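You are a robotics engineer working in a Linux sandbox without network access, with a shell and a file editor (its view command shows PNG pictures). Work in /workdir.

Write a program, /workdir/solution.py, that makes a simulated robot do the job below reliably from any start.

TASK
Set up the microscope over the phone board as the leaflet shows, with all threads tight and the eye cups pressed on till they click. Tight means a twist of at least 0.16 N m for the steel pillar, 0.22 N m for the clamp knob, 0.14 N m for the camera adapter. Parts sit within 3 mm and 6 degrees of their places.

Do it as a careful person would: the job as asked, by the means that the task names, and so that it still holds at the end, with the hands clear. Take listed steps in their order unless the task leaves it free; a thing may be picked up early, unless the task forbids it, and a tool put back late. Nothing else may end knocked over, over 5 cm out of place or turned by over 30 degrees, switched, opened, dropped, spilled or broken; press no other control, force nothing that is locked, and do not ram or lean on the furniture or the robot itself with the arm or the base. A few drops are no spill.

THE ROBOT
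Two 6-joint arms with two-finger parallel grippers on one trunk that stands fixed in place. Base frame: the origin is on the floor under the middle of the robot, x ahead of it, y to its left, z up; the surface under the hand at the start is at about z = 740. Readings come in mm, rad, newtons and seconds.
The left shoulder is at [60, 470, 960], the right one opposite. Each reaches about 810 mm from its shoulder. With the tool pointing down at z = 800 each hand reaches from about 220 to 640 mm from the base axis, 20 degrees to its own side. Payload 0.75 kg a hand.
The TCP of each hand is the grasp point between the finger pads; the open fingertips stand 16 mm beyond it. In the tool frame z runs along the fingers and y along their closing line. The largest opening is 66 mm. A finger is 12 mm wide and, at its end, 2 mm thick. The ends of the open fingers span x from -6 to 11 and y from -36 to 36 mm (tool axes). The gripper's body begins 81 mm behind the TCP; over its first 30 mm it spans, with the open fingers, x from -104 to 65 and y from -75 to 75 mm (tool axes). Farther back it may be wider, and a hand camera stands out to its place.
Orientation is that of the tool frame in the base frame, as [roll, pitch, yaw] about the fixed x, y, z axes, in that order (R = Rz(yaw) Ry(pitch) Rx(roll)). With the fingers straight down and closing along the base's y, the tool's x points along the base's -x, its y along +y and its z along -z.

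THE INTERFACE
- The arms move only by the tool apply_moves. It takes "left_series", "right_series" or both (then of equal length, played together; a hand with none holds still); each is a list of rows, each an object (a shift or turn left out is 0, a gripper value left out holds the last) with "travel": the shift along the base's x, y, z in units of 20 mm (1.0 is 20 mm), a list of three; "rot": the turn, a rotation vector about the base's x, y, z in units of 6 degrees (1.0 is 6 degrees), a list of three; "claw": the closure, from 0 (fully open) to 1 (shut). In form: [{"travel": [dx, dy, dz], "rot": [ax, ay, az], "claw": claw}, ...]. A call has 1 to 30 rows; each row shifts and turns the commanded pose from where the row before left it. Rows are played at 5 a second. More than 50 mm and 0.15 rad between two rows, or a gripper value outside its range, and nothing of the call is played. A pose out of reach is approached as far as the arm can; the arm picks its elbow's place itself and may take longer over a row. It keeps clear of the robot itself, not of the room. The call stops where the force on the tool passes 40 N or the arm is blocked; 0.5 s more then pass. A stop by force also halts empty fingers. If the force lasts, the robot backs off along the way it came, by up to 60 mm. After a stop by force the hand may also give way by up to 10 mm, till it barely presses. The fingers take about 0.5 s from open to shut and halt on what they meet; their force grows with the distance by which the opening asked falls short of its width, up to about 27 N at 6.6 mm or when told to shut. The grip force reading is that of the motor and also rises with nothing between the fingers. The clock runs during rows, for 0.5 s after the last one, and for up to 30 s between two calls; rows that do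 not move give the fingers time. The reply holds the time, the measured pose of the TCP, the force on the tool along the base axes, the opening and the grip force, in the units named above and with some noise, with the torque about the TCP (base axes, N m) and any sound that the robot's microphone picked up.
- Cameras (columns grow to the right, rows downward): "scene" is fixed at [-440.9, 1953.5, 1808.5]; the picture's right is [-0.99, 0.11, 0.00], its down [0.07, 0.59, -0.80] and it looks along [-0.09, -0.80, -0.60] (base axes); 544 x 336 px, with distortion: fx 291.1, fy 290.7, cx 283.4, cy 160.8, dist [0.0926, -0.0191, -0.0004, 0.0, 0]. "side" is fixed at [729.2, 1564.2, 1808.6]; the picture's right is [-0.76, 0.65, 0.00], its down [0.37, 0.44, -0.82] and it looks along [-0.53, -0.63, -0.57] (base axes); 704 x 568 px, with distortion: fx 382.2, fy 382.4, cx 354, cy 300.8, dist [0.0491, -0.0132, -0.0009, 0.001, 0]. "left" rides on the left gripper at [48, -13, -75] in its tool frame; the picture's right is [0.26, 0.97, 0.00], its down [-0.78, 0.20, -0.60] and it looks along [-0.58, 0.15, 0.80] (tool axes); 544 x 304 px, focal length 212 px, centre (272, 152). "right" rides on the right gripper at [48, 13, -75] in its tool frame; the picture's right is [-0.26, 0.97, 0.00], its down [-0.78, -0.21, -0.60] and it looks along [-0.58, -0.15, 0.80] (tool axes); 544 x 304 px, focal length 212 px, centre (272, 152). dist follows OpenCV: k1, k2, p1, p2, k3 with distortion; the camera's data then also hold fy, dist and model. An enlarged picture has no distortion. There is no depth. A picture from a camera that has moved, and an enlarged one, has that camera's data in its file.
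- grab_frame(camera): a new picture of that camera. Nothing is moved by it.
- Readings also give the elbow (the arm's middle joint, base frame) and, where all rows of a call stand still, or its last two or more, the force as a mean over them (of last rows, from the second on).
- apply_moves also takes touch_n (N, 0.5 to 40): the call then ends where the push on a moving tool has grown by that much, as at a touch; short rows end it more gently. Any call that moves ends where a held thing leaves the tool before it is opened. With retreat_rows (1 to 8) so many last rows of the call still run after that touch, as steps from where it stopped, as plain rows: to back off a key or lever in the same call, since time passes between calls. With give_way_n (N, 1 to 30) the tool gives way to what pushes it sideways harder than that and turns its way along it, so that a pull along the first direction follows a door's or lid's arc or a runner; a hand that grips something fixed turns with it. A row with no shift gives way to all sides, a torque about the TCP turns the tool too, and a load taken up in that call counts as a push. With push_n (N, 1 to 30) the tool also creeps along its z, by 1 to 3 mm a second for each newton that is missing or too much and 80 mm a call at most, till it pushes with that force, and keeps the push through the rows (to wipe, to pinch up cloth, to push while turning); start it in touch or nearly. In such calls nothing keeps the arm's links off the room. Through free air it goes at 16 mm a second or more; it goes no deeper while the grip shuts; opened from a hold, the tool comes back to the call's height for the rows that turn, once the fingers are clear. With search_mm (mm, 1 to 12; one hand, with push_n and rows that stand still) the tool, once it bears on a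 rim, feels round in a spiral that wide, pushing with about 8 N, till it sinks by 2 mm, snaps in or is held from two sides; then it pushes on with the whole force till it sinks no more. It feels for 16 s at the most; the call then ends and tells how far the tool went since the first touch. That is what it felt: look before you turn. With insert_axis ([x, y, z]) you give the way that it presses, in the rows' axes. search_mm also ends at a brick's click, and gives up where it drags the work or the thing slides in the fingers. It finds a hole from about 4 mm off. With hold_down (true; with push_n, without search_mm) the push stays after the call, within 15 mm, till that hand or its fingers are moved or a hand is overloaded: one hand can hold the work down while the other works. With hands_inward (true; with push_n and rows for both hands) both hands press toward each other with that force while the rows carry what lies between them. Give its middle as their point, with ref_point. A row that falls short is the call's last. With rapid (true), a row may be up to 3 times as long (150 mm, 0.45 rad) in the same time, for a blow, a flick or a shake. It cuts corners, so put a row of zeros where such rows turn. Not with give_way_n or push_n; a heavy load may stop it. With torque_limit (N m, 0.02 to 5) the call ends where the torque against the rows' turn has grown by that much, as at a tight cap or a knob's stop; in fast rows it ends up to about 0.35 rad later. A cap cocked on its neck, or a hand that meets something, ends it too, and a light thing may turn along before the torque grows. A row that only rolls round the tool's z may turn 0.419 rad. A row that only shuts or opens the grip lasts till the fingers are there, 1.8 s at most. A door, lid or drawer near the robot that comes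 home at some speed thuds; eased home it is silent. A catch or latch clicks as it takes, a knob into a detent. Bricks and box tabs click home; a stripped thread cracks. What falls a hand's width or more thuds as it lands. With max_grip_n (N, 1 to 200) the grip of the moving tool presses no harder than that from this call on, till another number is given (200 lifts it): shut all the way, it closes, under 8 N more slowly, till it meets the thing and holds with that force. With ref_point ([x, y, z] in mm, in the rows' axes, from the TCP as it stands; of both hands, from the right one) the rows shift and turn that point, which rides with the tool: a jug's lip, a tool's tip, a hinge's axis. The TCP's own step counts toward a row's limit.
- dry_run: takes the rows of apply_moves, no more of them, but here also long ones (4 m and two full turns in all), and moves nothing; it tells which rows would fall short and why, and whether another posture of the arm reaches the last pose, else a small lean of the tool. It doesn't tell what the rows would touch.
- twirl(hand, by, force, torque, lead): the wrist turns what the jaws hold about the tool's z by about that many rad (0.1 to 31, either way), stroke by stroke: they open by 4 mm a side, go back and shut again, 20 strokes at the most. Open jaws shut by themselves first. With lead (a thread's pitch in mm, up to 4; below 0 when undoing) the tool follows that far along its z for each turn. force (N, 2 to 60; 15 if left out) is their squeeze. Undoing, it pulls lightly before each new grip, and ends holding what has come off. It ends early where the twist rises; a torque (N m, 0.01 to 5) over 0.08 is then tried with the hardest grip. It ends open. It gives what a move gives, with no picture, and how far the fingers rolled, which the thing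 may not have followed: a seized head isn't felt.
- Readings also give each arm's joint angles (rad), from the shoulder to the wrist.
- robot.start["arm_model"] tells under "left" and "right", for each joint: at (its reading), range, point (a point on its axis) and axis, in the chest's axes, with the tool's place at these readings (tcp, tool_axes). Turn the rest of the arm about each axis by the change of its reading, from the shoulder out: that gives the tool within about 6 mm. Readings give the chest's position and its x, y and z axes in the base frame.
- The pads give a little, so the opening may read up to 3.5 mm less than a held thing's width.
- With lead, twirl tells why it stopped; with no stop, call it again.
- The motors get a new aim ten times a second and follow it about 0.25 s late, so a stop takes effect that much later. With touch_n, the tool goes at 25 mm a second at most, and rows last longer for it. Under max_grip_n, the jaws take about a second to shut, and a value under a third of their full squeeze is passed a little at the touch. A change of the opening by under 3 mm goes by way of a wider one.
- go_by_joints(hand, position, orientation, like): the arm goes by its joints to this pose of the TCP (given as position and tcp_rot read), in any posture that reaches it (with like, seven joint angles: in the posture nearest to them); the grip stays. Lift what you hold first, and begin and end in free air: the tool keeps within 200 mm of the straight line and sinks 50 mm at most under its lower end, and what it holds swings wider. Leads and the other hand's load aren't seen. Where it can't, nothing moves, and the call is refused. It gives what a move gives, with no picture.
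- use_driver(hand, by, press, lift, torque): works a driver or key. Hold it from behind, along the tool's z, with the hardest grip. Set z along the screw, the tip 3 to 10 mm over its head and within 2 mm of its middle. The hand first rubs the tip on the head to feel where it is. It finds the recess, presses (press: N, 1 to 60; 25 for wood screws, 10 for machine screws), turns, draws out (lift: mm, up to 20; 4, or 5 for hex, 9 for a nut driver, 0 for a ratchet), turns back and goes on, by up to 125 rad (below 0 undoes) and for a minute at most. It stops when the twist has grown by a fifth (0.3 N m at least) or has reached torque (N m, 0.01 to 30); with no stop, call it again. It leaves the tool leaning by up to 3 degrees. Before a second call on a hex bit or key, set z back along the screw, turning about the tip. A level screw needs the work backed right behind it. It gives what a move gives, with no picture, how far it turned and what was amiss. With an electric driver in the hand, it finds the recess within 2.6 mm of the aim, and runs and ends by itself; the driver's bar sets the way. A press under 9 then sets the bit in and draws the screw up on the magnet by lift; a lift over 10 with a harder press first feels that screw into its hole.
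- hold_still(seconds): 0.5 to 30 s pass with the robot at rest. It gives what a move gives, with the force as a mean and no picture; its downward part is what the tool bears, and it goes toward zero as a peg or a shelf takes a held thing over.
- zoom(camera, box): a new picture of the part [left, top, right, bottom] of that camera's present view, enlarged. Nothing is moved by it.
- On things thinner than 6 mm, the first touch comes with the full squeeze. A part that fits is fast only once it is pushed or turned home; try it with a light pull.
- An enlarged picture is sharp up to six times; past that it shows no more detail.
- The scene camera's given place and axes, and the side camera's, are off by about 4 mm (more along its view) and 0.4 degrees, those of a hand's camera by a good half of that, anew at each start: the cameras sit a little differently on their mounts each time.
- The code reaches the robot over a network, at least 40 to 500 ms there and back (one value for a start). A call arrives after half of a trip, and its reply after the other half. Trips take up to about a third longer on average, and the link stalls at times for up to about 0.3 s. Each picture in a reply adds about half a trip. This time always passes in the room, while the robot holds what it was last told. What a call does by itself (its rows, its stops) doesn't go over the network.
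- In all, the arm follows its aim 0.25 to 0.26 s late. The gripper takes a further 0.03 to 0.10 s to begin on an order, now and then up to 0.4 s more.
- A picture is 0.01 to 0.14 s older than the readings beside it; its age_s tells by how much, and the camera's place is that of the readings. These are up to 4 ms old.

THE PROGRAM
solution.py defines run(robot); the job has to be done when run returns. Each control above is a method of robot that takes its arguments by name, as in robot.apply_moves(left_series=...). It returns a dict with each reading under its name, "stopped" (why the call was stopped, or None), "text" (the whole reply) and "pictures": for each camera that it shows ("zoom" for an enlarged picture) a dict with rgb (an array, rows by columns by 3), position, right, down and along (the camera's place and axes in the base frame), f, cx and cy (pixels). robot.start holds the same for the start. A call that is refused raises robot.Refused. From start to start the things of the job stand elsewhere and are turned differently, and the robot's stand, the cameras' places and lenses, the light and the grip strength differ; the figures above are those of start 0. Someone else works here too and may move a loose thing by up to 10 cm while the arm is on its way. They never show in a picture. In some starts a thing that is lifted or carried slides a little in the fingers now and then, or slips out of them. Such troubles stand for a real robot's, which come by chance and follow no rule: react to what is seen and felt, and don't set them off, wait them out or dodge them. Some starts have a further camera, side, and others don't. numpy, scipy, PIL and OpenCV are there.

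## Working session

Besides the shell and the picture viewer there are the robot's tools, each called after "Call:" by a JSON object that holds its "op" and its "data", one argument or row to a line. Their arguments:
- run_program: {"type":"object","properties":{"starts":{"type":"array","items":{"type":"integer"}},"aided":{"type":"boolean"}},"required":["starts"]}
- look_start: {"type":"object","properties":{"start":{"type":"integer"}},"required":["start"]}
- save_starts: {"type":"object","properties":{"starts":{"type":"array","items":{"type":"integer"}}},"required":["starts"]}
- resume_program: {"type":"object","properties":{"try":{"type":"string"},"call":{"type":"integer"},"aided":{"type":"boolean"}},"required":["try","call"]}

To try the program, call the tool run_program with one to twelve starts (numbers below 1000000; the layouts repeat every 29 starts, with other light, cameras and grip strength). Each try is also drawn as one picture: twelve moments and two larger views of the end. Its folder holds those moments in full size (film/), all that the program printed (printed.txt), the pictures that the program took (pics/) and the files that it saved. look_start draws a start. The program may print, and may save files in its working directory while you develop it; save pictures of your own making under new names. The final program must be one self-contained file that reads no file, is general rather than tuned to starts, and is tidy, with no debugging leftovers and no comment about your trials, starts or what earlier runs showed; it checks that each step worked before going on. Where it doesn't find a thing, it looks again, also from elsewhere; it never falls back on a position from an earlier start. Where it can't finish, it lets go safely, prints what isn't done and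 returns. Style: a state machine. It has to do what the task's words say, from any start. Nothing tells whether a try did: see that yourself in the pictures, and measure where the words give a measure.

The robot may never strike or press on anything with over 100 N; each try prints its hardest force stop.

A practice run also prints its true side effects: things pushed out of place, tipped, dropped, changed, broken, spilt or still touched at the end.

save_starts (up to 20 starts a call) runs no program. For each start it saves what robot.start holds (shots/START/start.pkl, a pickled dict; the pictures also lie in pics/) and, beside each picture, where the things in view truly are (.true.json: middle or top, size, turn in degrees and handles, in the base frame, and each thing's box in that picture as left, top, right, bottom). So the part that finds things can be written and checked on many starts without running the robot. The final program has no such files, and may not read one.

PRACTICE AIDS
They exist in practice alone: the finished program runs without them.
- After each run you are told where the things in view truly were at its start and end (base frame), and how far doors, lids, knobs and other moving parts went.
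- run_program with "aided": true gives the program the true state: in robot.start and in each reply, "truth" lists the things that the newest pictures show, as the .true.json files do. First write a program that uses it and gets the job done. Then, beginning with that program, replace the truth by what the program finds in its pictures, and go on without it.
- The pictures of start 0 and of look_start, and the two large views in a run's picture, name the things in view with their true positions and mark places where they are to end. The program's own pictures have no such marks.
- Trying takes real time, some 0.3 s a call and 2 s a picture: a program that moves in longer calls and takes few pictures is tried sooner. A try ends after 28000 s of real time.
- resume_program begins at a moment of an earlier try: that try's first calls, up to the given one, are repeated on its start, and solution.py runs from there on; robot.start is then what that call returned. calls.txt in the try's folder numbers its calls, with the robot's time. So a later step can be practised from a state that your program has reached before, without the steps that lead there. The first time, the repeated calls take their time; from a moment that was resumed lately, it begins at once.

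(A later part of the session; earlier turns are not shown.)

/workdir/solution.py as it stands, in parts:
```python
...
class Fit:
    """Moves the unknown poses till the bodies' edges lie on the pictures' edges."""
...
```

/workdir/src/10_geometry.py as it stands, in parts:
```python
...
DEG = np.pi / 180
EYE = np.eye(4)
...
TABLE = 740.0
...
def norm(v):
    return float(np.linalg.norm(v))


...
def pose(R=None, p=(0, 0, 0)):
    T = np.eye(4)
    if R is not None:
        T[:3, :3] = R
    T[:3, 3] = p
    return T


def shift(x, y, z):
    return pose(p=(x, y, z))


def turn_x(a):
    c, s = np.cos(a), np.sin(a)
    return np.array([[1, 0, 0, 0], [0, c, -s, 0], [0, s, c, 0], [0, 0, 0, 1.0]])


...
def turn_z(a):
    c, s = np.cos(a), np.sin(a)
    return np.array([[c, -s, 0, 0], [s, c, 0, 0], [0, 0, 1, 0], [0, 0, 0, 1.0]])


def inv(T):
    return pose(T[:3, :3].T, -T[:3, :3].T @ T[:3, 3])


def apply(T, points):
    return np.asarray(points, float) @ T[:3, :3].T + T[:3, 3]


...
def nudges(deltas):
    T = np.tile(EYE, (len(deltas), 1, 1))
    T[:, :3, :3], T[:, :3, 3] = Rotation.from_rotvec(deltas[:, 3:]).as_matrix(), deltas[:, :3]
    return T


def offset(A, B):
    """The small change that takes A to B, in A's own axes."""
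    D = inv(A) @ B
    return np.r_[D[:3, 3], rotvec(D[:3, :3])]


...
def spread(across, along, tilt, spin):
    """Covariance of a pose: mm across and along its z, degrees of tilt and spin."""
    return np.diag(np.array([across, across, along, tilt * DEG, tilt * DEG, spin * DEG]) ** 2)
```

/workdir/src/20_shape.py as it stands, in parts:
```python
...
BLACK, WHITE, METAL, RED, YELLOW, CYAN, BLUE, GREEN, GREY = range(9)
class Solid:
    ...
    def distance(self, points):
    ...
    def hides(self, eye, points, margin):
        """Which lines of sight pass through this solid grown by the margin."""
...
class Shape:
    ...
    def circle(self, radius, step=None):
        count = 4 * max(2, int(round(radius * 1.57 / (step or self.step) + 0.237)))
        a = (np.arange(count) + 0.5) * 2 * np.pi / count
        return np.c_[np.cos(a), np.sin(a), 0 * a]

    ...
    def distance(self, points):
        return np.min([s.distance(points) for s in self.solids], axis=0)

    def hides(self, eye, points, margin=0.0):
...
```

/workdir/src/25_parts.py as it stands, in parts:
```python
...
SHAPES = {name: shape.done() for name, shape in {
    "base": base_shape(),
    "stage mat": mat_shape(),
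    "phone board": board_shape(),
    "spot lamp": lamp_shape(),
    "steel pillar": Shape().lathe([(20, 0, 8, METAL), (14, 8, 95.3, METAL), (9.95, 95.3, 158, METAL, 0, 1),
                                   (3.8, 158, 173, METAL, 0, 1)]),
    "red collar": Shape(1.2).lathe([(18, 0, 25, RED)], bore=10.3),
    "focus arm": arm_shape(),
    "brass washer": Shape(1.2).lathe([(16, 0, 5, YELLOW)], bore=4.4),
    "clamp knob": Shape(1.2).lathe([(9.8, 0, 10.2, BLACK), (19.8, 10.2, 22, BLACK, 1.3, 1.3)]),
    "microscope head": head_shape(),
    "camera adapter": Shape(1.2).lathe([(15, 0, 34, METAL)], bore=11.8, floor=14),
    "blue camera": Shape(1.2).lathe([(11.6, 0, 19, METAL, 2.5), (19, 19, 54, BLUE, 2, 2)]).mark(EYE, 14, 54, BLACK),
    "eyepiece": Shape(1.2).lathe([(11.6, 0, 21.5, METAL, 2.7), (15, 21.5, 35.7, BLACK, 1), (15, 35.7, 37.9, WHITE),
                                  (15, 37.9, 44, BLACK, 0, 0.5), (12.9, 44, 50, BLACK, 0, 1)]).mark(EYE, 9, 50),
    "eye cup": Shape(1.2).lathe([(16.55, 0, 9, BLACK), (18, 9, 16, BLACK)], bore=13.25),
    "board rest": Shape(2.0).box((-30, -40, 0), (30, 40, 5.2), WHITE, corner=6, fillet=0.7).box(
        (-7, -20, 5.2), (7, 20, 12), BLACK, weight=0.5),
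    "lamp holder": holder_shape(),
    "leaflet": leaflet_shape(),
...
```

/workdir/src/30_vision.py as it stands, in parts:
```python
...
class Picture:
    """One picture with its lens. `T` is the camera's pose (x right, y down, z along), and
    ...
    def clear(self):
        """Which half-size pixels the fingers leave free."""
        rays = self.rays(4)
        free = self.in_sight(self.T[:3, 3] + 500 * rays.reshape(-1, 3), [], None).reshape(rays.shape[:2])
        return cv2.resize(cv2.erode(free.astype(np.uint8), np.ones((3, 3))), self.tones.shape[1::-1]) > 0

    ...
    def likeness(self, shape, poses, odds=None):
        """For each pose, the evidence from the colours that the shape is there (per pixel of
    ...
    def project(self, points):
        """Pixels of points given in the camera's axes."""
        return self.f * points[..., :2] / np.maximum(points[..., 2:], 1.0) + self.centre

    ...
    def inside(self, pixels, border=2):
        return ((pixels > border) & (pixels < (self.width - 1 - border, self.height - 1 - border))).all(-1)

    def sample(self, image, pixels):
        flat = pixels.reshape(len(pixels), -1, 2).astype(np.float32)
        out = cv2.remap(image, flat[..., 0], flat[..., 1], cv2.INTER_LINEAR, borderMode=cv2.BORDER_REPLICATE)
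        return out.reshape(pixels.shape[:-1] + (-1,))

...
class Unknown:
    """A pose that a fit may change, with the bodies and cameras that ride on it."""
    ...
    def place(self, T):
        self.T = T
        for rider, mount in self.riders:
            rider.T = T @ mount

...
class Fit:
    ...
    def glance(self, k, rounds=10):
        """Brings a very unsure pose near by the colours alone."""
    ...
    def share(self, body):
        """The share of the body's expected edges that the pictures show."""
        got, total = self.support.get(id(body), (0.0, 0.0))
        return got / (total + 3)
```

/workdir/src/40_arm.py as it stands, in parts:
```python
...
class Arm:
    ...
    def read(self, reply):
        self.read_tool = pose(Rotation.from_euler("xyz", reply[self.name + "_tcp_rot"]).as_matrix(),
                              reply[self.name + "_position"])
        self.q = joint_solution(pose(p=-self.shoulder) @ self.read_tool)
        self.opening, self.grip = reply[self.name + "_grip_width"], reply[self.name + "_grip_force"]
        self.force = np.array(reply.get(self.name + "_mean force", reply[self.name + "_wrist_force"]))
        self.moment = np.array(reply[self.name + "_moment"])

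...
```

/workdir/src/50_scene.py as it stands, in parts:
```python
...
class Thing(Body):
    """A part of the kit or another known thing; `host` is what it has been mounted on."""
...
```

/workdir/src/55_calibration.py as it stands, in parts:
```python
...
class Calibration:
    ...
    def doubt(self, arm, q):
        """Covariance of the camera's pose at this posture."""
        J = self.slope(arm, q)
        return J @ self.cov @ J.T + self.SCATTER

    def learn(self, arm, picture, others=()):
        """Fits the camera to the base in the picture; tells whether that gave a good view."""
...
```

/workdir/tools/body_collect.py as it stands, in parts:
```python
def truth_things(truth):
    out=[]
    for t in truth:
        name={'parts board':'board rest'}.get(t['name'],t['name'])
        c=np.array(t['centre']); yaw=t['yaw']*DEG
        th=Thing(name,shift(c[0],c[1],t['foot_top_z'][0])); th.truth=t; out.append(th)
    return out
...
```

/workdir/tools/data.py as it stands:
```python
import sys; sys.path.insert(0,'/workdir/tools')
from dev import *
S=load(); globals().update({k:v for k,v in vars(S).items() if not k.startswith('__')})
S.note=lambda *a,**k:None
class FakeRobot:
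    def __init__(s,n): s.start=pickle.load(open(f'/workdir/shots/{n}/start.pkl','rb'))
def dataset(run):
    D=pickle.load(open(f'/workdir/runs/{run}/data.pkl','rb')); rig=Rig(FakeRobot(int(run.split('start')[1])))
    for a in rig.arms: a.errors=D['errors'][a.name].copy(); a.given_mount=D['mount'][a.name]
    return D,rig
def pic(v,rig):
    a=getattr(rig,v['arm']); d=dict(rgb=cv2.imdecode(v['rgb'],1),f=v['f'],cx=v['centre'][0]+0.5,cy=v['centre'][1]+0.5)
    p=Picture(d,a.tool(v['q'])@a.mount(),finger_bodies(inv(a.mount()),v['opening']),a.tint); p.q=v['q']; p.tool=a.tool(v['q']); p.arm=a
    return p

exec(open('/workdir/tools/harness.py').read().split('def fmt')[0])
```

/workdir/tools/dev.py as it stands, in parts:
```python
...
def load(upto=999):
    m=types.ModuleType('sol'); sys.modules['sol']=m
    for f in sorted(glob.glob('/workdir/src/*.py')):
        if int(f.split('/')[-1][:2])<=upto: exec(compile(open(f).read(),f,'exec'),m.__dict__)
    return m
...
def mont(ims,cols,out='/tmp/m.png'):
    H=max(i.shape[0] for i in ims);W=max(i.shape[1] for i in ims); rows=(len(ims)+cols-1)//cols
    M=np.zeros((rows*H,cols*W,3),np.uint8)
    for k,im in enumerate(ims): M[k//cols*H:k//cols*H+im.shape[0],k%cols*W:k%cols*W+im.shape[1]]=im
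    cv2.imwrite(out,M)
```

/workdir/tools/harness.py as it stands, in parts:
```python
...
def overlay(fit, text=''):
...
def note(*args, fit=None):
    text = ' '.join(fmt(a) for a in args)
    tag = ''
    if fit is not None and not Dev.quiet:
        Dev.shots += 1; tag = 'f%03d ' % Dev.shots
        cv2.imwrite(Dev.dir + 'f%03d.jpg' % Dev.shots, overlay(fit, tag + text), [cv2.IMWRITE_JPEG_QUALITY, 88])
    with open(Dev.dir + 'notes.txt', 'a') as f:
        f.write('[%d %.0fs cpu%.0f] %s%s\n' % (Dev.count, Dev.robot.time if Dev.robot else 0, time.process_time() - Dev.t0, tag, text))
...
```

View /tmp/m.png

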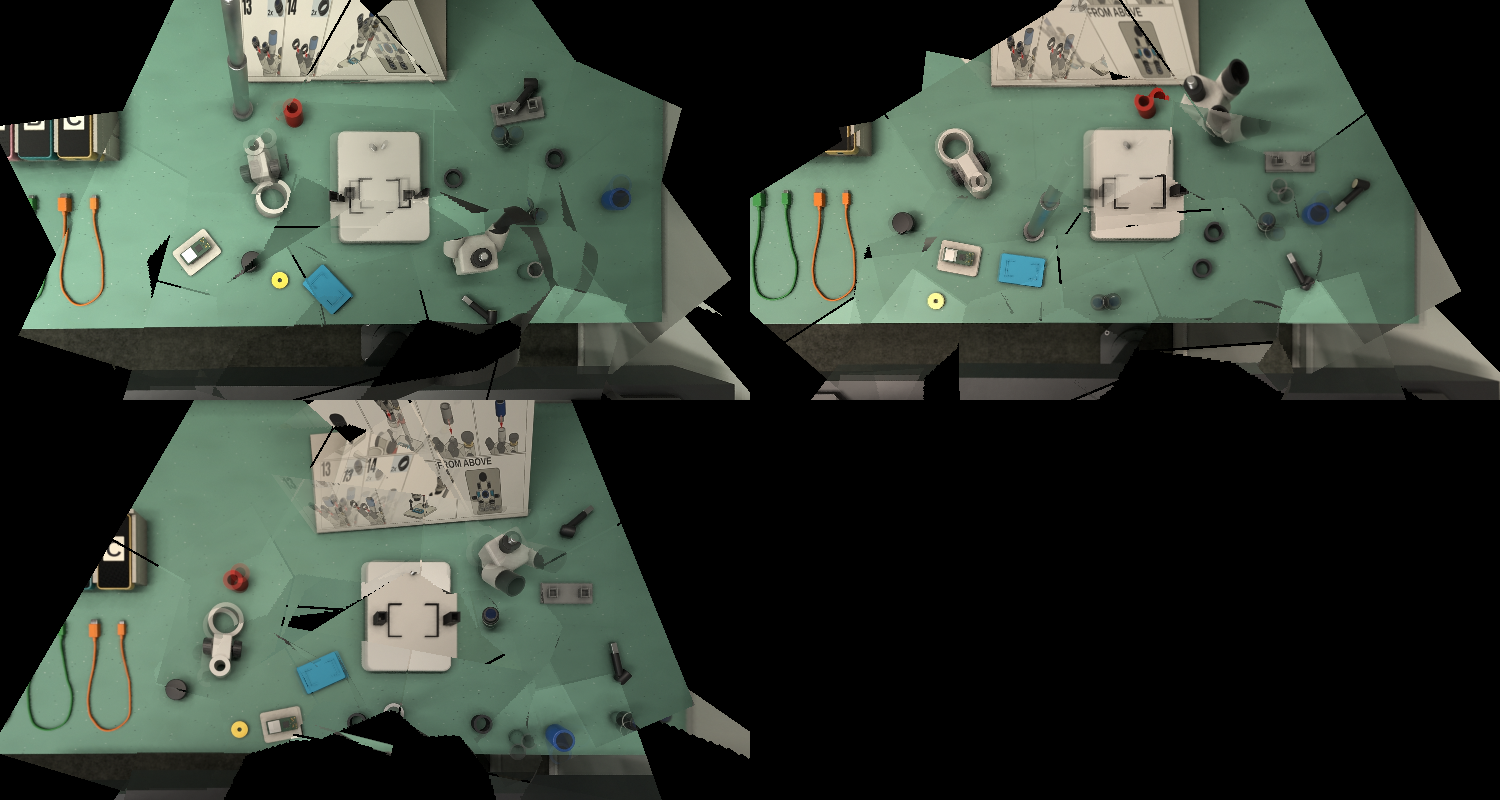

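```bash
cd /workdir; cat > /tmp/t3.py <<'E'
import sys; sys.path.insert(0,'/workdir/tools')
from data import *
ims=[]
def nt(*a,fit=None):
    ims.append(overlay(fit,' '.join(str(x)[:5] for x in a)))
S.note=nt
run='014_start0'
D,rig=dataset(run)
for a in rig.arms: a.errors=np.zeros(15)
base=Thing('base',shift(*(D['base'][:2,3]+(20,-30)),TABLE)); cal=Calibration(rig,base)
for v in D['views'][:7]:
    p=pic(v,rig); d=cal.doubt(p.arm,p.q); T0=p.T; ok=cal.learn(p.arm,p); print(ok,np.sqrt(np.diag(d))*np.r_[1,1,1,57,57,57],offset(T0,p.T)*np.r_[1,1,1,57,57,57],p.arm.errors[:6]/DEG,cal.state[30:])
mont(ims[:6],3)
E
OMP_NUM_THREADS=1 python3 /tmp/t3.py
```

```text
True [36.52 27.65 19.93  3.26  5.75  7.65] [-16.12  28.87 -22.25  -3.26   6.01   2.5 ] [-0.09 -1.9  -2.87  0.07 -2.75 -0.11] [-4.08 12.11 -0.02]
False [18.64 14.31  5.67  1.36  3.12  2.37] [35.91 34.85 18.42 -3.42 -4.8   2.91] [-0.09 -1.9  -2.87  0.07 -2.75 -0.11] [-4.08 12.11 -0.02]
True [16.74 13.62  4.59  1.48  2.78  2.23] [20.76 -3.62 29.12 -5.69  3.7   2.36] [-0.56 -2.06  1.05  4.92 -4.92 -7.97] [-32.22  45.46   0.11]
True [1.77 3.05 2.32 0.57 0.39 0.44] [-6.14  8.14  0.59  0.26 -0.02  1.08] [-0.52 -1.28 -0.84  5.1  -3.49 -7.77] [-28.48  44.6    0.09]
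False [2.97 3.27 2.52 1.01 0.31 0.54] [ 6.98 -0.66  3.31 -0.11  0.95  0.88] [-0.52 -1.28 -0.84  5.1  -3.49 -7.77] [-28.48  44.6    0.09]
True [4.67 2.86 3.07 0.79 0.59 0.77] [  4.84 -15.05  13.28  -1.67   3.97   4.29] [-0.25 -0.06 -0.77  2.35 -2.7  -0.35] [-12.06  28.53  -0.01]
True [2.5  2.4  1.44 0.41 0.39 0.26] [-6.95 -6.03 -5.04  1.18 -0.89 -0.58] [-0.25 -0.8   0.19  2.27 -2.09 -0.4 ] [-12.36  27.44  -0.01]
```

View /tmp/m.png

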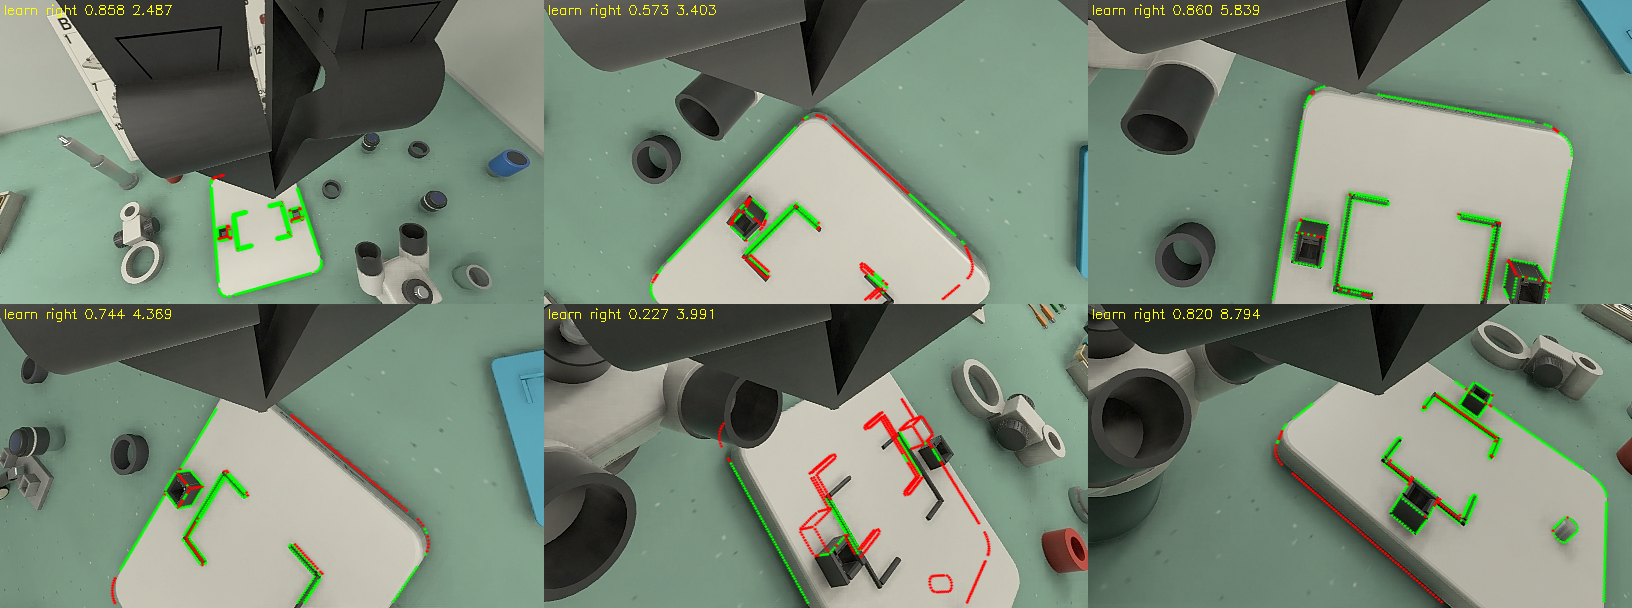

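```bash
cd /workdir; cat > /tmp/t4.py <<'E'
import sys; sys.path.insert(0,'/workdir/tools')
from data import *
for run in('014_start0','014_start13','014_start18'):
    D,rig=dataset(run)
    base=Thing('base',D['base']); cal=Calibration(rig,base)
    for v in D['views'][:7]:
        p=pic(v,rig); T0=p.T
        u=Unknown(p.T,spread(25,25,4,4),[p]); f=Fit([p],[base],[u]); f.glance(0); f.run()
        print(v['q'],'%.2f'%f.share(base),offset(T0,p.T)*np.r_[1,1,1,57,57,57],np.sqrt(np.diag(f.cov))*np.r_[1,1,1,57,57,57])
f=open('/workdir/runs/014_start0/calls.pkl','rb')
for i in range(8):
    n,kw,r=pickle.load(f)
    print(n,str(kw)[:100],r.get('time_s'),r.get('right_position'),r.get('right_joint angles'),{k:(p['position'],p.get('age_s')) for k,p in r['pictures'].items() if k in('right','zoom')})
E
OMP_NUM_THREADS=1 python3 /tmp/t4.py
```

```text
[0.74 0.88 0.26 0.07 2.09 0.76] 0.84 [  6.6   17.69 -22.82  -2.4    2.47   1.76] [11.65 11.17  5.07  1.68  1.45  0.85]
[ 0.98 -0.04  2.29 -1.08  0.41 -2.34] 0.79 [-3.41 -3.91 -3.89 -0.65  0.56  0.52] [2.16 3.17 2.25 0.65 0.35 0.24]
[ 1.1   0.22  1.9  -0.84  0.84 -1.97] 0.87 [-1.57 -0.43 -0.89 -0.08  0.1   0.27] [2.34 2.27 1.49 0.49 0.39 0.21]
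[ 1.24  0.61  1.28 -0.77  1.33 -2.69] 0.84 [ 2.01  3.6   0.54  0.13 -0.64 -0.03] [2.22 3.1  1.12 0.56 0.41 0.21]
[ 0.53  0.1   2.06  0.48  0.49 -2.56] 0.76 [-2.72  1.47  0.78  0.12  0.3   0.02] [1.2  1.58 1.07 0.27 0.21 0.2 ]
[ 0.32  0.3   1.74  0.56  0.94 -2.43] 0.82 [-1.14  0.05 -0.99 -0.01  0.32 -0.06] [1.1  1.01 0.89 0.18 0.2  0.18]
[ 0.4   0.15  2.04  0.86  0.82 -0.04] 0.78 [ 1.82  4.14 -3.03  0.62 -0.4  -0.58] [3.03 3.65 2.54 0.63 0.44 0.34]
[0.74 0.84 0.3  0.07 2.06 0.77] 0.80 [ 7.61  4.54 -5.47 -0.05 -0.5  -0.06] [11.53 12.08  5.86  1.9   1.56  0.86]
[ 0.98 -0.04  2.2  -1.01  0.41 -2.41] 0.83 [ 0.49 -2.22 -1.05 -0.28 -0.14  0.03] [2.03 2.07 1.61 0.39 0.29 0.19]
[0.3  0.41 1.44 0.6  1.07 2.69] 0.80 [-3.64  0.92 -2.06 -0.01  0.59  0.11] [2.95 2.22 2.16 0.38 0.47 0.24]
[ 0.29  0.24  1.68  0.59  1.1  -0.71] 0.79 [-0.98  1.07 -0.44  0.28 -0.07 -0.08] [1.59 1.66 1.04 0.27 0.24 0.18]
[ 1.17  0.55  1.17 -0.55  1.43  0.41] 0.82 [-1.33  2.03  0.08  0.4   0.11  0.05] [1.95 1.77 0.91 0.31 0.27 0.23]
[ 1.12  0.83  0.58 -0.62  1.67 -2.34] 0.91 [ 3.23 -1.19 -0.71 -0.34 -0.46 -0.1 ] [3.01 2.85 1.35 0.5  0.47 0.15]
[ 1.06  0.82  0.7  -0.57  1.55 -2.4 ] 0.91 [ 3.   -0.44 -0.46 -0.15 -0.48 -0.17] [2.78 2.54 1.15 0.5  0.48 0.16]
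[0.73 0.84 0.34 0.08 2.05 0.76] 0.91 [-0.46  0.61  2.91  0.49 -0.46 -0.56] [10.14  9.23  4.25  1.54  1.41  0.72]
[ 1.08 -0.22  2.38 -1.11  0.44 -2.26] 0.87 [-0.41 -0.35 -0.45 -0.2   0.2  -0.01] [1.85 1.94 1.43 0.36 0.28 0.18]
[0.25 0.18 1.79 0.62 0.93 2.65] 0.84 [-1.6  -1.47 -1.99 -0.29  0.21  0.33] [2.96 2.29 2.25 0.41 0.47 0.23]
[ 0.4   0.27  1.68  0.44  1.07 -0.25] 0.86 [ 2.88  0.94 -1.31 -0.09 -0.28 -0.07] [2.23 2.04 1.47 0.4  0.36 0.27]
[ 1.25 -0.04  2.14 -0.82  0.82  0.39] 0.79 [ 3.31  1.92 -0.66  0.31 -0.23 -0.31] [1.15 1.71 0.67 0.28 0.18 0.14]
[ 1.21  0.51  1.15 -0.66  1.43 -2.04] 0.94 [-0.85  1.45  0.36  0.41  0.1   0.04] [2.91 2.79 1.4  0.49 0.46 0.14]
[ 1.05  0.7   0.86 -0.49  1.61 -1.4 ] 0.93 [-1.45  1.16  0.24  0.13  0.08 -0.  ] [2.07 3.39 1.63 0.65 0.32 0.21]
start {} 0.0 [408.8, -243.8, 1029.0] [0.576, 0.208, 0.0, 1.405, 0.0, 1.55, 0.571] {'right': (array([ 362.5, -230.5, 1104.5]), 0.019)}
go_by_joints {'hand': 'left', 'position': [300.0000000000001, 430.0, 1080.0000000000002], 'orientation': [-3.1415 1.7 [408.8, -243.4, 1028.9] [0.576, 0.208, 0.0, 1.405, 0.002, 1.548, 0.571] {}
go_by_joints {'hand': 'right', 'position': [408.8, -243.40000000000003, 1028.9000000000003], 'orientation': [-3.1 2.5 [409.2, -243.2, 1025.9] [0.576, 0.213, 0.0, 1.407, 0.002, 1.546, 0.571] {}
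apply_moves {'right_series': [{'travel': [0.3214220434370674, 0.5875682609127637, 0.35550807443407706], 'rot': [ 5.0 [438.9, -110.1, 1033.6] [0.737, 0.867, 0.0, 0.278, 0.072, 2.087, 0.763] {}
grab_frame {'camera': 'right'} None None None {'right': (array([ 399.7,  -96.4, 1113.8]), 0.029)}
apply_moves {'right_series': [{'travel': [0.04454881018371282, -0.05499695437373475, 0.4501866189062042], 'rot': 12.4 [416.3, -158.4, 972.1] [0.932, 0.133, 0.0, 1.899, -0.857, 0.728, -1.761] {}
apply_moves {'right_series': [{'travel': [-0.37192407998122123, -0.0796887631849188, -0.23463887847086085], 'rot 14.9 [341.5, -177.9, 930.1] [0.976, -0.044, 0.0, 2.292, -1.079, 0.405, -2.34] {}
zoom {'camera': 'right', 'box': [120.0884698751243, 0.0, 413.7266661770669, 164.09193322755615]} None None None {'zoom': (array([ 316.5, -169.8, 1015.8]), 0.023)}
```

```bash
cd /workdir
cat > src/60_survey.py <<'E'


# --------------------------------------------------------------------------
# Finding things on the table
# --------------------------------------------------------------------------

def resting(name, lies, turns):
    """The ways a thing may stand, with its middle over the origin."""
    poses = [turn_z(a * DEG) @ T for T in lies for a in turns]
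    return np.array([shift(*-apply(T, SHAPES[name].middle)[:2], 0) @ T for T in poses])


HALF, FULL = range(0, 180, 12), range(0, 360, 12)
LYING = [shift(0, 0, 5.2) @ turn_x(side * 87 * DEG) for side in (1, -1)]
RESTS = {name: resting(name, *ways) for name, ways in {
    **{name: ([EYE], [0]) for name in SHAPES},
    "stage mat": ([EYE], HALF), "board rest": ([EYE], HALF), "lamp holder": ([EYE], HALF),
    "phone board": ([shift(0, 0, 12)], FULL), "spot lamp": (LYING, FULL),
    "focus arm": ([EYE], FULL), "microscope head": ([EYE], FULL), "leaflet": ([EYE], range(-21, 22, 3)),
}.items()}
ROUND = [name for name, poses in RESTS.items() if len(poses) == 1 and name != "base"]


def table_grid(step, low=(190, -730), high=(780, 500)):
    x, y = np.meshgrid(np.arange(low[0], high[0], step), np.arange(low[1], high[1], step), indexing="ij")
    return np.stack([x, y, np.full(x.shape, TABLE)], -1)


def looseness(thing, across, spin):
    """An unknown for a thing that rests on the table, turning about its middle."""
    lean = 5.0 if thing.name == "spot lamp" else 0.6
    middle = pose(p=apply(thing.T, thing.shape.middle))
    return Unknown(middle, spread(across, 0.7 + lean / 2, lean, 0.01 if thing.name in ROUND else spin), [thing])


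class Search:
    """Explains the colours in some pictures by things that stand on the table."""

    STEP = 6

    def __init__(self, pictures, known):
        self.pictures, self.known = pictures, []
        self.cells = table_grid(self.STEP)
        views, bare = np.zeros((2,) + self.cells.shape[:2])
        for picture in pictures:
            local = apply(inv(picture.T), self.cells)
            pixels = picture.project(local)
            table = picture.sample(picture.odds[-1], pixels / 2 + 0.75)[..., 0]
            seen = picture.inside(pixels) & (local[..., 2] > 20) & (table != 0)
            views, bare = views + seen, bare + seen * (table > 0)
        self.seen, self.bare = views > 0, bare > 0
        plain = cv2.erode(self.bare.astype(np.uint8), np.ones((5, 5))) > 0
        self.low = self.cells[plain].min(0)[:2] - 2.5 * self.STEP if plain.any() else np.zeros(2)
        self.busy = cv2.dilate((bare < 0.55 * views).astype(np.uint8), np.ones((5, 5))) > 0
        self.odds = []
        for picture in pictures:
            rays, eye = picture.rays(2), picture.T[:3, 3]
            ground = eye + rays * ((TABLE - eye[2]) / np.minimum(rays[..., 2:], -1e-3))
            self.odds.append(picture.odds * np.pad((ground[..., :2] > self.low).all(-1) & (ground[..., 0] < 1100), 1))
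        for thing in known:
            self.explain(thing)

    def explain(self, thing):
        """Takes the thing's pixels out of the evidence for others."""
        self.known.append(thing)
        for picture, odds in zip(self.pictures, self.odds):
            eye = apply(inv(thing.T), picture.T[:3, 3])
            rays = picture.rays(2) @ thing.T[:3, :3]
            covered = thing.shape.hides(eye, eye + 1500 * rays.reshape(-1, 3), 1.5).reshape(rays.shape[:2])
            if thing.name == "board rest":
                odds[WHITE, 1:-1, 1:-1] *= ~covered
                odds[GREY, 1:-1, 1:-1] *= ~covered
            else:
                odds[:, 1:-1, 1:-1] *= ~covered

    def score(self, name, poses):
        total, middles = np.zeros(len(poses)), poses[:, :3, :3] @ SHAPES[name].middle + poses[:, :3, 3]
        for picture, odds in zip(self.pictures, self.odds):
            local = apply(inv(picture.T), middles)
            border = -picture.f * SHAPES[name].size / np.maximum(local[:, 2:], 20)
            near = np.flatnonzero((local[:, 2] > 20) & picture.inside(picture.project(local) - border, 0)
                                  | picture.inside(picture.project(local) + border, 0)
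                                  | picture.inside(picture.project(local), 0))
            for part in np.array_split(near, len(near) // 2000 + 1):
                total[part] += picture.likeness(SHAPES[name], poses[part], odds)
        return total

    def candidates(self, name, where, count=7):
        """The best places for one kind of thing."""
        sparse = np.zeros(self.busy.shape, bool)
        every = 2 if SHAPES[name].size > 60 else 1
        sparse[::every, ::every] = True
        places = self.cells[self.busy & sparse & where(self.cells)]
        poses = np.repeat(RESTS[name][None], len(places), 0)
        poses[..., :3, 3] += places[:, None]
        scores = self.score(name, poses.reshape(-1, 4, 4)).reshape(poses.shape[:2])
        found = []
        while len(found) < count and scores.size and scores.max() > 0:
            i, j = np.unravel_index(scores.argmax(), scores.shape)
            found.append(self.polish(name, poses[i, j]))
            near = np.linalg.norm(places - places[i], axis=1) < 28
            scores[near] *= (abs(np.arange(poses.shape[1]) - j) > 3) & (len(found) % 2 == 1)
        return found

    def polish(self, name, T):
        rng, middle = np.random.default_rng(0), pose(p=apply(T, SHAPES[name].middle))
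        for size in (1.0, 0.4):
            steps = rng.normal(size=(60, 6)) * size * (3.5, 3.5, 0, 0, 0, 0 if name in ROUND else 0.08)
            poses = np.concatenate([[T], middle @ nudges(steps) @ inv(middle) @ T])
            T = poses[self.score(name, poses).argmax()]
        return T

    def confirm(self, name, T):
        """Fits the edges; returns the thing and the share of its edges that are there."""
        thing, middle = Thing(name, T), apply(T, SHAPES[name].middle)
        ranked = sorted(zip(self.pictures, self.odds), key=lambda p: -p[0].likeness(thing.shape, T[None], p[1])[0])
        pictures = [p for p, _ in ranked[:3] if p.inside(p.pixels(middle), -p.f * thing.shape.size / 500)]
        unknowns = [looseness(thing, 3.0, 5.0)] + [Unknown(p.T, spread(0.7, 0.7, 0.15, 0.15), [p]) for p in pictures[1:]]
        fit = Fit(pictures, [thing], unknowns, self.known)
        fit.run(2)
        note("confirm", name, thing.T[:3, 3], fit.share(thing), fit=fit)  # DEV
        for unknown in unknowns[1:]:
            unknown.place(unknown.start)
        return thing, fit.share(thing)

    def find(self, names, where=lambda cells: True):
        """Those of the named things that the pictures show."""
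        names, found, checked = list(names), [], {}
        options = [(name, T) for name in dict.fromkeys(names) for T in self.candidates(name, where)]
        while options:
            scores = [self.score(name, T[None])[0] for name, T in options]
            weights = [score * checked.get(id(T), (None, 1.0))[1] ** 2 for score, (_, T) in zip(scores, options)]
            name, T = options[int(np.argmax(weights))]
            if max(weights) < 15:
                break
            if id(T) not in checked:
                checked[id(T)] = self.confirm(name, T)
                continue
            thing, share = checked[id(T)]
            if share > 0.42 and not any(self.overlap(thing, other) for other in self.known):
                note("found", name, thing.T[:3, 3], max(weights), share)  # DEV
                found.append(thing)
                self.explain(thing)
                names.remove(name)
            options = [(n, U) for n, U in options if n in names and U is not T]
        return found

    @staticmethod
    def overlap(thing, other):
        inner = apply(inv(other.T) @ thing.T, thing.shape.patches[:, :3] - thing.shape.patches[:, 3:6])
        return (other.shape.distance(inner) < 0).mean() > 0.15
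E
cat > /tmp/t5.py <<'E'
import sys; sys.path.insert(0,'/workdir/tools')
from data import *
ims=[]
def nt(*a,fit=None):
    if fit is None or len(sys.argv)>2: print(*[round(x,2) if isinstance(x,float) else x for x in a])
S.note=nt
run=sys.argv[1]
D,rig=dataset(run); base=Thing('base',D['base'])
P=[pic(v,rig) for v in D['views'] if v['tag']=='survey']
t=time.time(); s=Search(P,[base]); print(s.low,time.time()-t)
names=['leaflet','stage mat','phone board','spot lamp','spot lamp','steel pillar','red collar','focus arm','brass washer','clamp knob','microscope head','camera adapter','blue camera','eyepiece','eyepiece','eye cup','eye cup','board rest','lamp holder']
F=s.find(names); print(time.time()-t)
for tr in D['truth']:
    n={'parts board':'board rest'}.get(tr['name'],tr['name'])
    c=[apply(f.T,f.shape.middle)-tr['centre'] for f in F if f.name==n]
    print(n,min(c,key=norm) if c else 'MISSING',end='; ')
E
OMP_NUM_THREADS=1 python3 /tmp/t5.py 014_start13 v
```

```text
[ 247. -637.] 1.3872013092041016
confirm leaflet [ 693.23 -256.6   739.96] 0.12
confirm leaflet [ 609.5  -165.98  740.02] 0.1
confirm leaflet [614.5  -77.11 740.  ] 0.08
confirm leaflet [ 718.64 -212.67  740.06] 0.08
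confirm leaflet [ 554.03 -109.86  739.99] 0.06
confirm leaflet [ 630.7  -124.75  740.04] 0.09
confirm leaflet [ 607.   -144.92  740.  ] 0.03
confirm lamp holder [ 573.31 -380.64  740.75] 0.71
confirm lamp holder [ 573.35 -380.78  740.62] 0.71
confirm focus arm [516.85 237.23 741.06] 0.84
confirm microscope head [ 628.71 -242.32  742.17] 0.71
confirm lamp holder [ 573.45 -364.91  740.93] 0.39
confirm focus arm [778.49  66.24 739.86] 0.16
found focus arm [516.85 237.23 741.06] 11190.17 0.84
confirm lamp holder [743.35 133.51 740.23] 0.26
confirm stage mat [357.69 154.63 739.08] 0.85
confirm stage mat [357.67 154.46 739.08] 0.86
found lamp holder [ 573.31 -380.64  740.75] 9235.06 0.71
confirm microscope head [710.35  82.71 740.19] 0.19
confirm microscope head [ 629.36 -243.46  741.3 ] 0.54
confirm microscope head [710.44 124.12 739.28] 0.15
confirm microscope head [ 624.04 -232.2   741.23] 0.41
confirm microscope head [718.31  92.99 739.72] 0.19
found microscope head [ 628.71 -242.32  742.17] 7163.38 0.71
confirm blue camera [ 466.65 -419.9   740.75] 0.9
found stage mat [357.67 154.46 739.08] 6796.12 0.86
confirm steel pillar [433.38 133.53 740.38] 0.87
confirm board rest [381.36 279.15 739.73] 0.61
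confirm board rest [381.38 279.17 739.69] 0.61
confirm board rest [763.86 153.19 740.74] 0.16
found blue camera [ 466.65 -419.9   740.75] 5513.14 0.9
confirm board rest [754.15 124.57 739.88] 0.21
confirm board rest [754.08 124.79 739.97] 0.2
confirm board rest [754.47  99.06 739.66] 0.18
found steel pillar [433.38 133.53 740.38] 4992.44 0.87
confirm spot lamp [ 389.38 -380.11  745.19] 0.67
confirm board rest [767.2   30.28 739.95] 0.1
confirm clamp knob [448.68 383.62 740.41] 0.79
confirm spot lamp [ 389.95 -377.55  749.31] 0.45
confirm eye cup [ 429.57 -224.69  739.92] 0.86
confirm eyepiece [ 440.24 -328.98  739.65] 0.82
confirm phone board [380.97 279.04 752.11] 0.84
confirm clamp knob [ 428.88 -216.05  739.27] 0.51
confirm phone board [380.98 279.05 752.08] 0.84
confirm eyepiece [446.9  368.55 740.34] 0.32
confirm eye cup [451.87 387.21 740.47] 0.33
found eye cup [ 429.57 -224.69  739.92] 2457.7 0.86
confirm red collar [678.6  -95.6  740.15] 0.91
found board rest [381.36 279.15 739.73] 2391.2 0.61
confirm phone board [605.63 454.53 750.67] 0.4
confirm camera adapter [740.3  153.7  739.18] 0.33
confirm phone board [606.69 454.24 750.87] 0.44
found clamp knob [448.68 383.62 740.41] 2293.35 0.79
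confirm camera adapter [739.28 113.45 739.97] 0.14
confirm camera adapter [733.97  88.96 740.37] 0.21
found spot lamp [ 389.38 -380.11  745.19] 2151.81 0.67
found red collar [678.6  -95.6  740.15] 2023.45 0.91
found phone board [380.97 279.04 752.11] 1975.29 0.84
confirm camera adapter [785.43  68.7  739.85] 0.14
found eyepiece [ 440.24 -328.98  739.65] 1890.17 0.82
confirm spot lamp [569.69 468.93 746.24] 0.26
confirm eye cup [ 359.85 -201.3   739.76] 0.9
confirm brass washer [296.57 325.1  739.93] 0.9
confirm eyepiece [595.96 449.99 739.95] 0.19
found eye cup [ 359.85 -201.3   739.76] 1429.71 0.9
found brass washer [296.57 325.1  739.93] 1403.03 0.9
confirm eyepiece [583.59 471.46 740.8 ] 0.24
confirm eyepiece [616.36 450.25 740.06] 0.05
confirm eyepiece [734.62 156.42 740.04] 0.26
confirm spot lamp [ 643.07 -304.41  739.58] 0.13
confirm spot lamp [ 588.74 -337.22  743.47] 0.31
confirm eyepiece [546.76 233.37 740.  ] 0.26
75.76655745506287
stage mat [ 5.68  0.46 -1.32]; phone board [5.97 1.05 0.41]; red collar [5.61 1.39 0.65]; focus arm [5.32 1.26 1.1 ]; brass washer [4.57 1.1  0.43]; microscope head [5.35 0.98 1.59]; eyepiece [ 151.19 -316.89   -0.35]; eyepiece [ 6.19 -0.89 -0.35]; blue camera [ 3.73 -1.06  0.75]; spot lamp [ 4.11 -4.11 -0.66]; spot lamp [-148.89   94.89   -0.66]; steel pillar [ 5.41 -0.61  0.88]; clamp knob [3.68 1.61 0.41]; eye cup [ 4.86 -0.3  -0.24]; eye cup [ 4.57 -0.7  -0.08]; camera adapter MISSING; 
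```

```bash
cd /workdir; python3 - <<'E'
p='src/60_survey.py'; s=open(p).read()
s=s.replace("high=(780, 500)","high=(880, 520)")
s=s.replace("        self.pictures, self.known = pictures, []\n","        self.pictures, self.known, self.refuted = pictures, [], []\n")
a=s.index('    def candidates('); b=s.index('    def polish(')
s=s[:a]+'''    def candidates(self, name, where, count):
        """The best places for one kind of thing."""
        usable = np.zeros(self.busy.shape, bool)
        every = int(SHAPES[name].size / 90 + 1.4)
        usable[::every, ::every] = True
        for place in [place for kind, place in self.refuted if kind == name]:
            usable &= np.linalg.norm(self.cells[..., :2] - place, axis=-1) > 20
        places = self.cells[self.busy & usable & where(self.cells)]
        poses = np.repeat(RESTS[name][None], len(places), 0)
        poses[..., :3, 3] += places[:, None]
        scores = self.score(name, poses.reshape(-1, 4, 4)).reshape(poses.shape[:2])
        found = []
        for _ in range(count):
            if not scores.size or scores.max() <= 0:
                break
            place = places[scores.max(1).argmax()]
            near = np.linalg.norm(places - place, axis=1) < 25
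            for _ in range(1 + (name in LOPSIDED)):
                i, j = np.unravel_index((scores * near[:, None]).argmax(), scores.shape)
                found.append((name, self.polish(name, poses[i, j]), place[:2]))
                scores[np.ix_(near, RESTS[name][:, :3, 1:3].reshape(-1, 6) @ poses[i, j, :3, 1:3].ravel() > 1.5)] = 0
            scores[near] = 0
        return found

'''+s[b:]
a=s.index('    def find('); b=s.index('    @staticmethod\n    def overlap')
s=s[:a]+'''    def find(self, names, where=lambda cells: True):
        """Those of the named things that the pictures show; the big ones are sought first."""
        missing, found = list(names), []
        for size in (150, 60, 0, 0, 0):
            kinds = [name for name in dict.fromkeys(missing) if SHAPES[name].size > size]
            options = [o for name in kinds for o in self.candidates(name, where, 2 + missing.count(name))]
            checked = {}
            while options:
                weights = [self.score(name, T[None])[0] * checked.get(id(T), (None, 0.9))[1] ** 2
                           for name, T, _ in options]
                name, T, place = options[int(np.argmax(weights))]
                if max(weights) < 40:
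                    break
                if id(T) not in checked:
                    checked[id(T)] = self.confirm(name, T)
                    continue
                thing, share = checked[id(T)]
                if share > 0.52 and not any(self.overlap(thing, other) for other in self.known):
                    note("found", name, thing.T[:3, 3], max(weights), share)  # DEV
                    found.append(thing)
                    self.explain(thing)
                    missing.remove(name)
                options = [o for o in options if o[0] in missing and o[1] is not T]
                self.refuted.append((name, place))
        return found

'''+s[b:]
s=s.replace('''ROUND = [''','''LOPSIDED = ("phone board", "spot lamp", "focus arm", "microscope head")
ROUND = [''')
s=s.replace("ranked[:3]","ranked[:2]")
s=s.replace('''            near = np.flatnonzero((local[:, 2] > 20) & picture.inside(picture.project(local) - border, 0)
                                  | picture.inside(picture.project(local) + border, 0)
                                  | picture.inside(picture.project(local), 0))
''','''            near = np.flatnonzero((local[:, 2] > 20) & picture.inside(picture.project(local), border))
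''')
open(p,'w').write(s)
p='src/30_vision.py'; s=open(p).read()
s=s.replace("(pixels < (self.width - 1 - border, self.height - 1 - border))","(pixels + border < (self.width - 1, self.height - 1))")
open(p,'w').write(s)
E
(OMP_NUM_THREADS=1 python3 /tmp/t5.py 014_start13 v > /tmp/a13 2>&1 &  OMP_NUM_THREADS=1 python3 /tmp/t5.py 014_start18 v >/tmp/a18 2>&1; wait); grep -v confirm /tmp/a13 /tmp/a18 -h; grep -h 'confirm leaf' /tmp/a13 /tmp/a18; grep -c confirm /tmp/a13
```

```text
[ 247. -637.] 1.3576650619506836
found leaflet [725.07 -13.87 740.03] 36928.69 0.77
found focus arm [517.06 237.45 740.57] 11960.46 0.87
found microscope head [ 629.37 -243.58  741.32] 8865.37 0.76
found steel pillar [433.38 133.53 740.38] 5098.37 0.87
found lamp holder [ 573.26 -380.54  740.84] 8761.78 0.69
found stage mat [357.68 154.48 739.05] 6753.47 0.85
found blue camera [ 466.66 -419.96  740.6 ] 5564.37 0.9
found board rest [381.44 279.19 739.54] 3141.44 0.7
found clamp knob [448.69 383.62 740.41] 2501.23 0.82
found eye cup [ 429.57 -224.83  739.84] 2365.55 0.84
found phone board [381.03 279.05 752.07] 2245.03 0.9
found red collar [678.6  -95.6  740.15] 2023.42 0.91
found spot lamp [ 389.33 -379.27  746.68] 1888.75 0.62
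found eyepiece [ 440.53 -329.47  739.17] 1856.9 0.81
found brass washer [296.58 325.09 739.96] 1420.01 0.9
found eye cup [ 359.92 -201.37  739.63] 1390.89 0.89
found camera adapter [ 504.13 -350.65  740.75] 936.26 0.86
80.68425726890564
stage mat [ 5.7   0.47 -1.35]; phone board [6.03 1.06 0.37]; red collar [5.61 1.39 0.65]; focus arm [5.5  1.4  0.77]; brass washer [4.58 1.09 0.46]; microscope head [ 6.05 -0.33  0.73]; eyepiece [ 151.54 -317.43   -0.83]; eyepiece [ 6.54 -1.43 -0.83]; blue camera [ 3.72 -1.13  0.6 ]; spot lamp [ 4.27 -3.67  0.09]; spot lamp [-148.73   95.33    0.09]; steel pillar [ 5.41 -0.61  0.88]; clamp knob [3.69 1.61 0.41]; eye cup [ 4.92 -0.38 -0.37]; eye cup [ 4.56 -0.84 -0.16]; camera adapter [ 4.11 -0.67  0.75]; 
[ 175. -679.] 1.3706388473510742
found leaflet [ 647.21 -138.74  740.07] 106746.53 0.91
found microscope head [ 561.69 -280.78  741.31] 16531.5 0.79
found focus arm [360.07 254.88 741.75] 8932.35 0.85
found lamp holder [ 512.73 -432.29  740.24] 8970.29 0.77
found stage mat [351.09  56.77 740.36] 7425.41 0.83
found board rest [250.4  134.   740.49] 3038.88 0.79
found blue camera [ 239.4  -403.62  739.49] 2868.59 0.66
found red collar [533.63 219.31 741.05] 2816.29 0.92
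found clamp knob [315.37 339.19 740.28] 2603.05 0.81
found phone board [250.67 133.71 752.74] 1382.62 0.89
found eyepiece [ 264.97 -532.1   740.26] 1266.97 0.81
found brass washer [240.7  218.36 740.38] 1173.26 0.9
found eye cup [ 252.93 -259.63  739.66] 580.26 0.68
found spot lamp [ 680.57 -480.43  744.59] 1577.09 0.81
found spot lamp [ 413.77 -523.88  741.99] 1288.53 0.76
found camera adapter [ 224.1  -334.34  740.29] 706.92 0.8
61.708417892456055
stage mat [-5.91  2.77 -0.04]; phone board [-4.33  1.71  1.04]; red collar [-1.39  0.28  1.55]; focus arm [-1.79  0.52  2.16]; brass washer [-5.3   2.35  0.88]; microscope head [-4.25 -1.58  0.73]; eyepiece [-10.05  -4.13   0.26]; eyepiece [-193.05 -251.13    0.26]; blue camera [-6.54 -0.68 -0.51]; spot lamp [-9.4  -4.07 -1.01]; spot lamp [-3.72 -2.17 -0.88]; steel pillar MISSING; clamp knob [-6.64  1.18  0.28]; eye cup [ -10.06 -238.63   -0.34]; eye cup [-7.06  0.37 -0.34]; camera adapter [-8.88 -1.36  0.29]; 
confirm leaflet [725.07 -13.87 740.03] 0.77
confirm leaflet [743.77  -2.15 740.05] 0.05
confirm leaflet [725.96  37.   740.01] 0.77
confirm leaflet [ 647.21 -138.74  740.07] 0.91
43
```

```bash
cd /workdir; grep -h 'confirm \(spot\|eyepiece\)' /tmp/a13; cat > /tmp/t6.py <<'E'
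import sys; sys.path.insert(0,'/workdir/tools')
from data import *
run=sys.argv[1]
D,rig=dataset(run); base=Thing('base',D['base'])
P=[pic(v,rig) for v in D['views'] if v['tag']=='survey']; ims=[]
for pt in ([294,-12,765],[543,-475,748]):
    for p in P:
        px=p.pixels(np.array(pt,float))
        if p.inside(px,-10) and apply(inv(p.T),pt)[2]>0:
            im=p.rgb[...,::-1].copy(); im[~cv2.resize(p.clear.astype(np.uint8),(544,304)).astype(bool),2]=120; cv2.circle(im,tuple(px.astype(int).tolist()),40,(0,255,255)); ims.append(im)
mont(ims,3)
E
OMP_NUM_THREADS=1 python3 /tmp/t6.py 014_start13
```

```text
confirm spot lamp [ 389.33 -379.27  746.68] 0.62
confirm spot lamp [ 387.89 -375.17  748.42] 0.49
confirm eyepiece [ 440.53 -329.47  739.17] 0.81
confirm spot lamp [569.69 468.93 746.24] 0.26
confirm spot lamp [653.92 451.6  747.51] 0.17
confirm eyepiece [595.96 449.99 739.95] 0.19
confirm eyepiece [585.91 470.73 740.42] 0.22
confirm spot lamp [664.2  458.92 748.83] 0.44
confirm spot lamp [661.3  461.19 747.04] 0.28
confirm spot lamp [624.37 523.71 744.85] 0.2
confirm spot lamp [623.9  521.64 744.96] 0.12
confirm spot lamp [670.72 506.48 745.35] 0.1
confirm eyepiece [603.52 468.2  740.83] 0.13
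confirm eyepiece [616.36 450.25 740.06] 0.05
confirm spot lamp [673.78 503.46 745.48] 0.08
confirm eyepiece [624.17 486.99 740.32] 0.09
confirm spot lamp [565.14 502.39 743.5 ] 0.15
confirm spot lamp [686.54 452.31 746.53] 0.16
confirm eyepiece [603.52 468.19 740.83] 0.13
confirm spot lamp [666.17 505.01 745.53] 0.11
confirm spot lamp [684.34 433.32 744.24] 0.07
confirm spot lamp [603.1  525.16 741.74] 0.17
confirm spot lamp [688.84 458.23 745.26] 0.09
confirm eyepiece [616.27 450.26 740.05] 0.05
confirm eyepiece [624.16 486.99 740.32] 0.09
```

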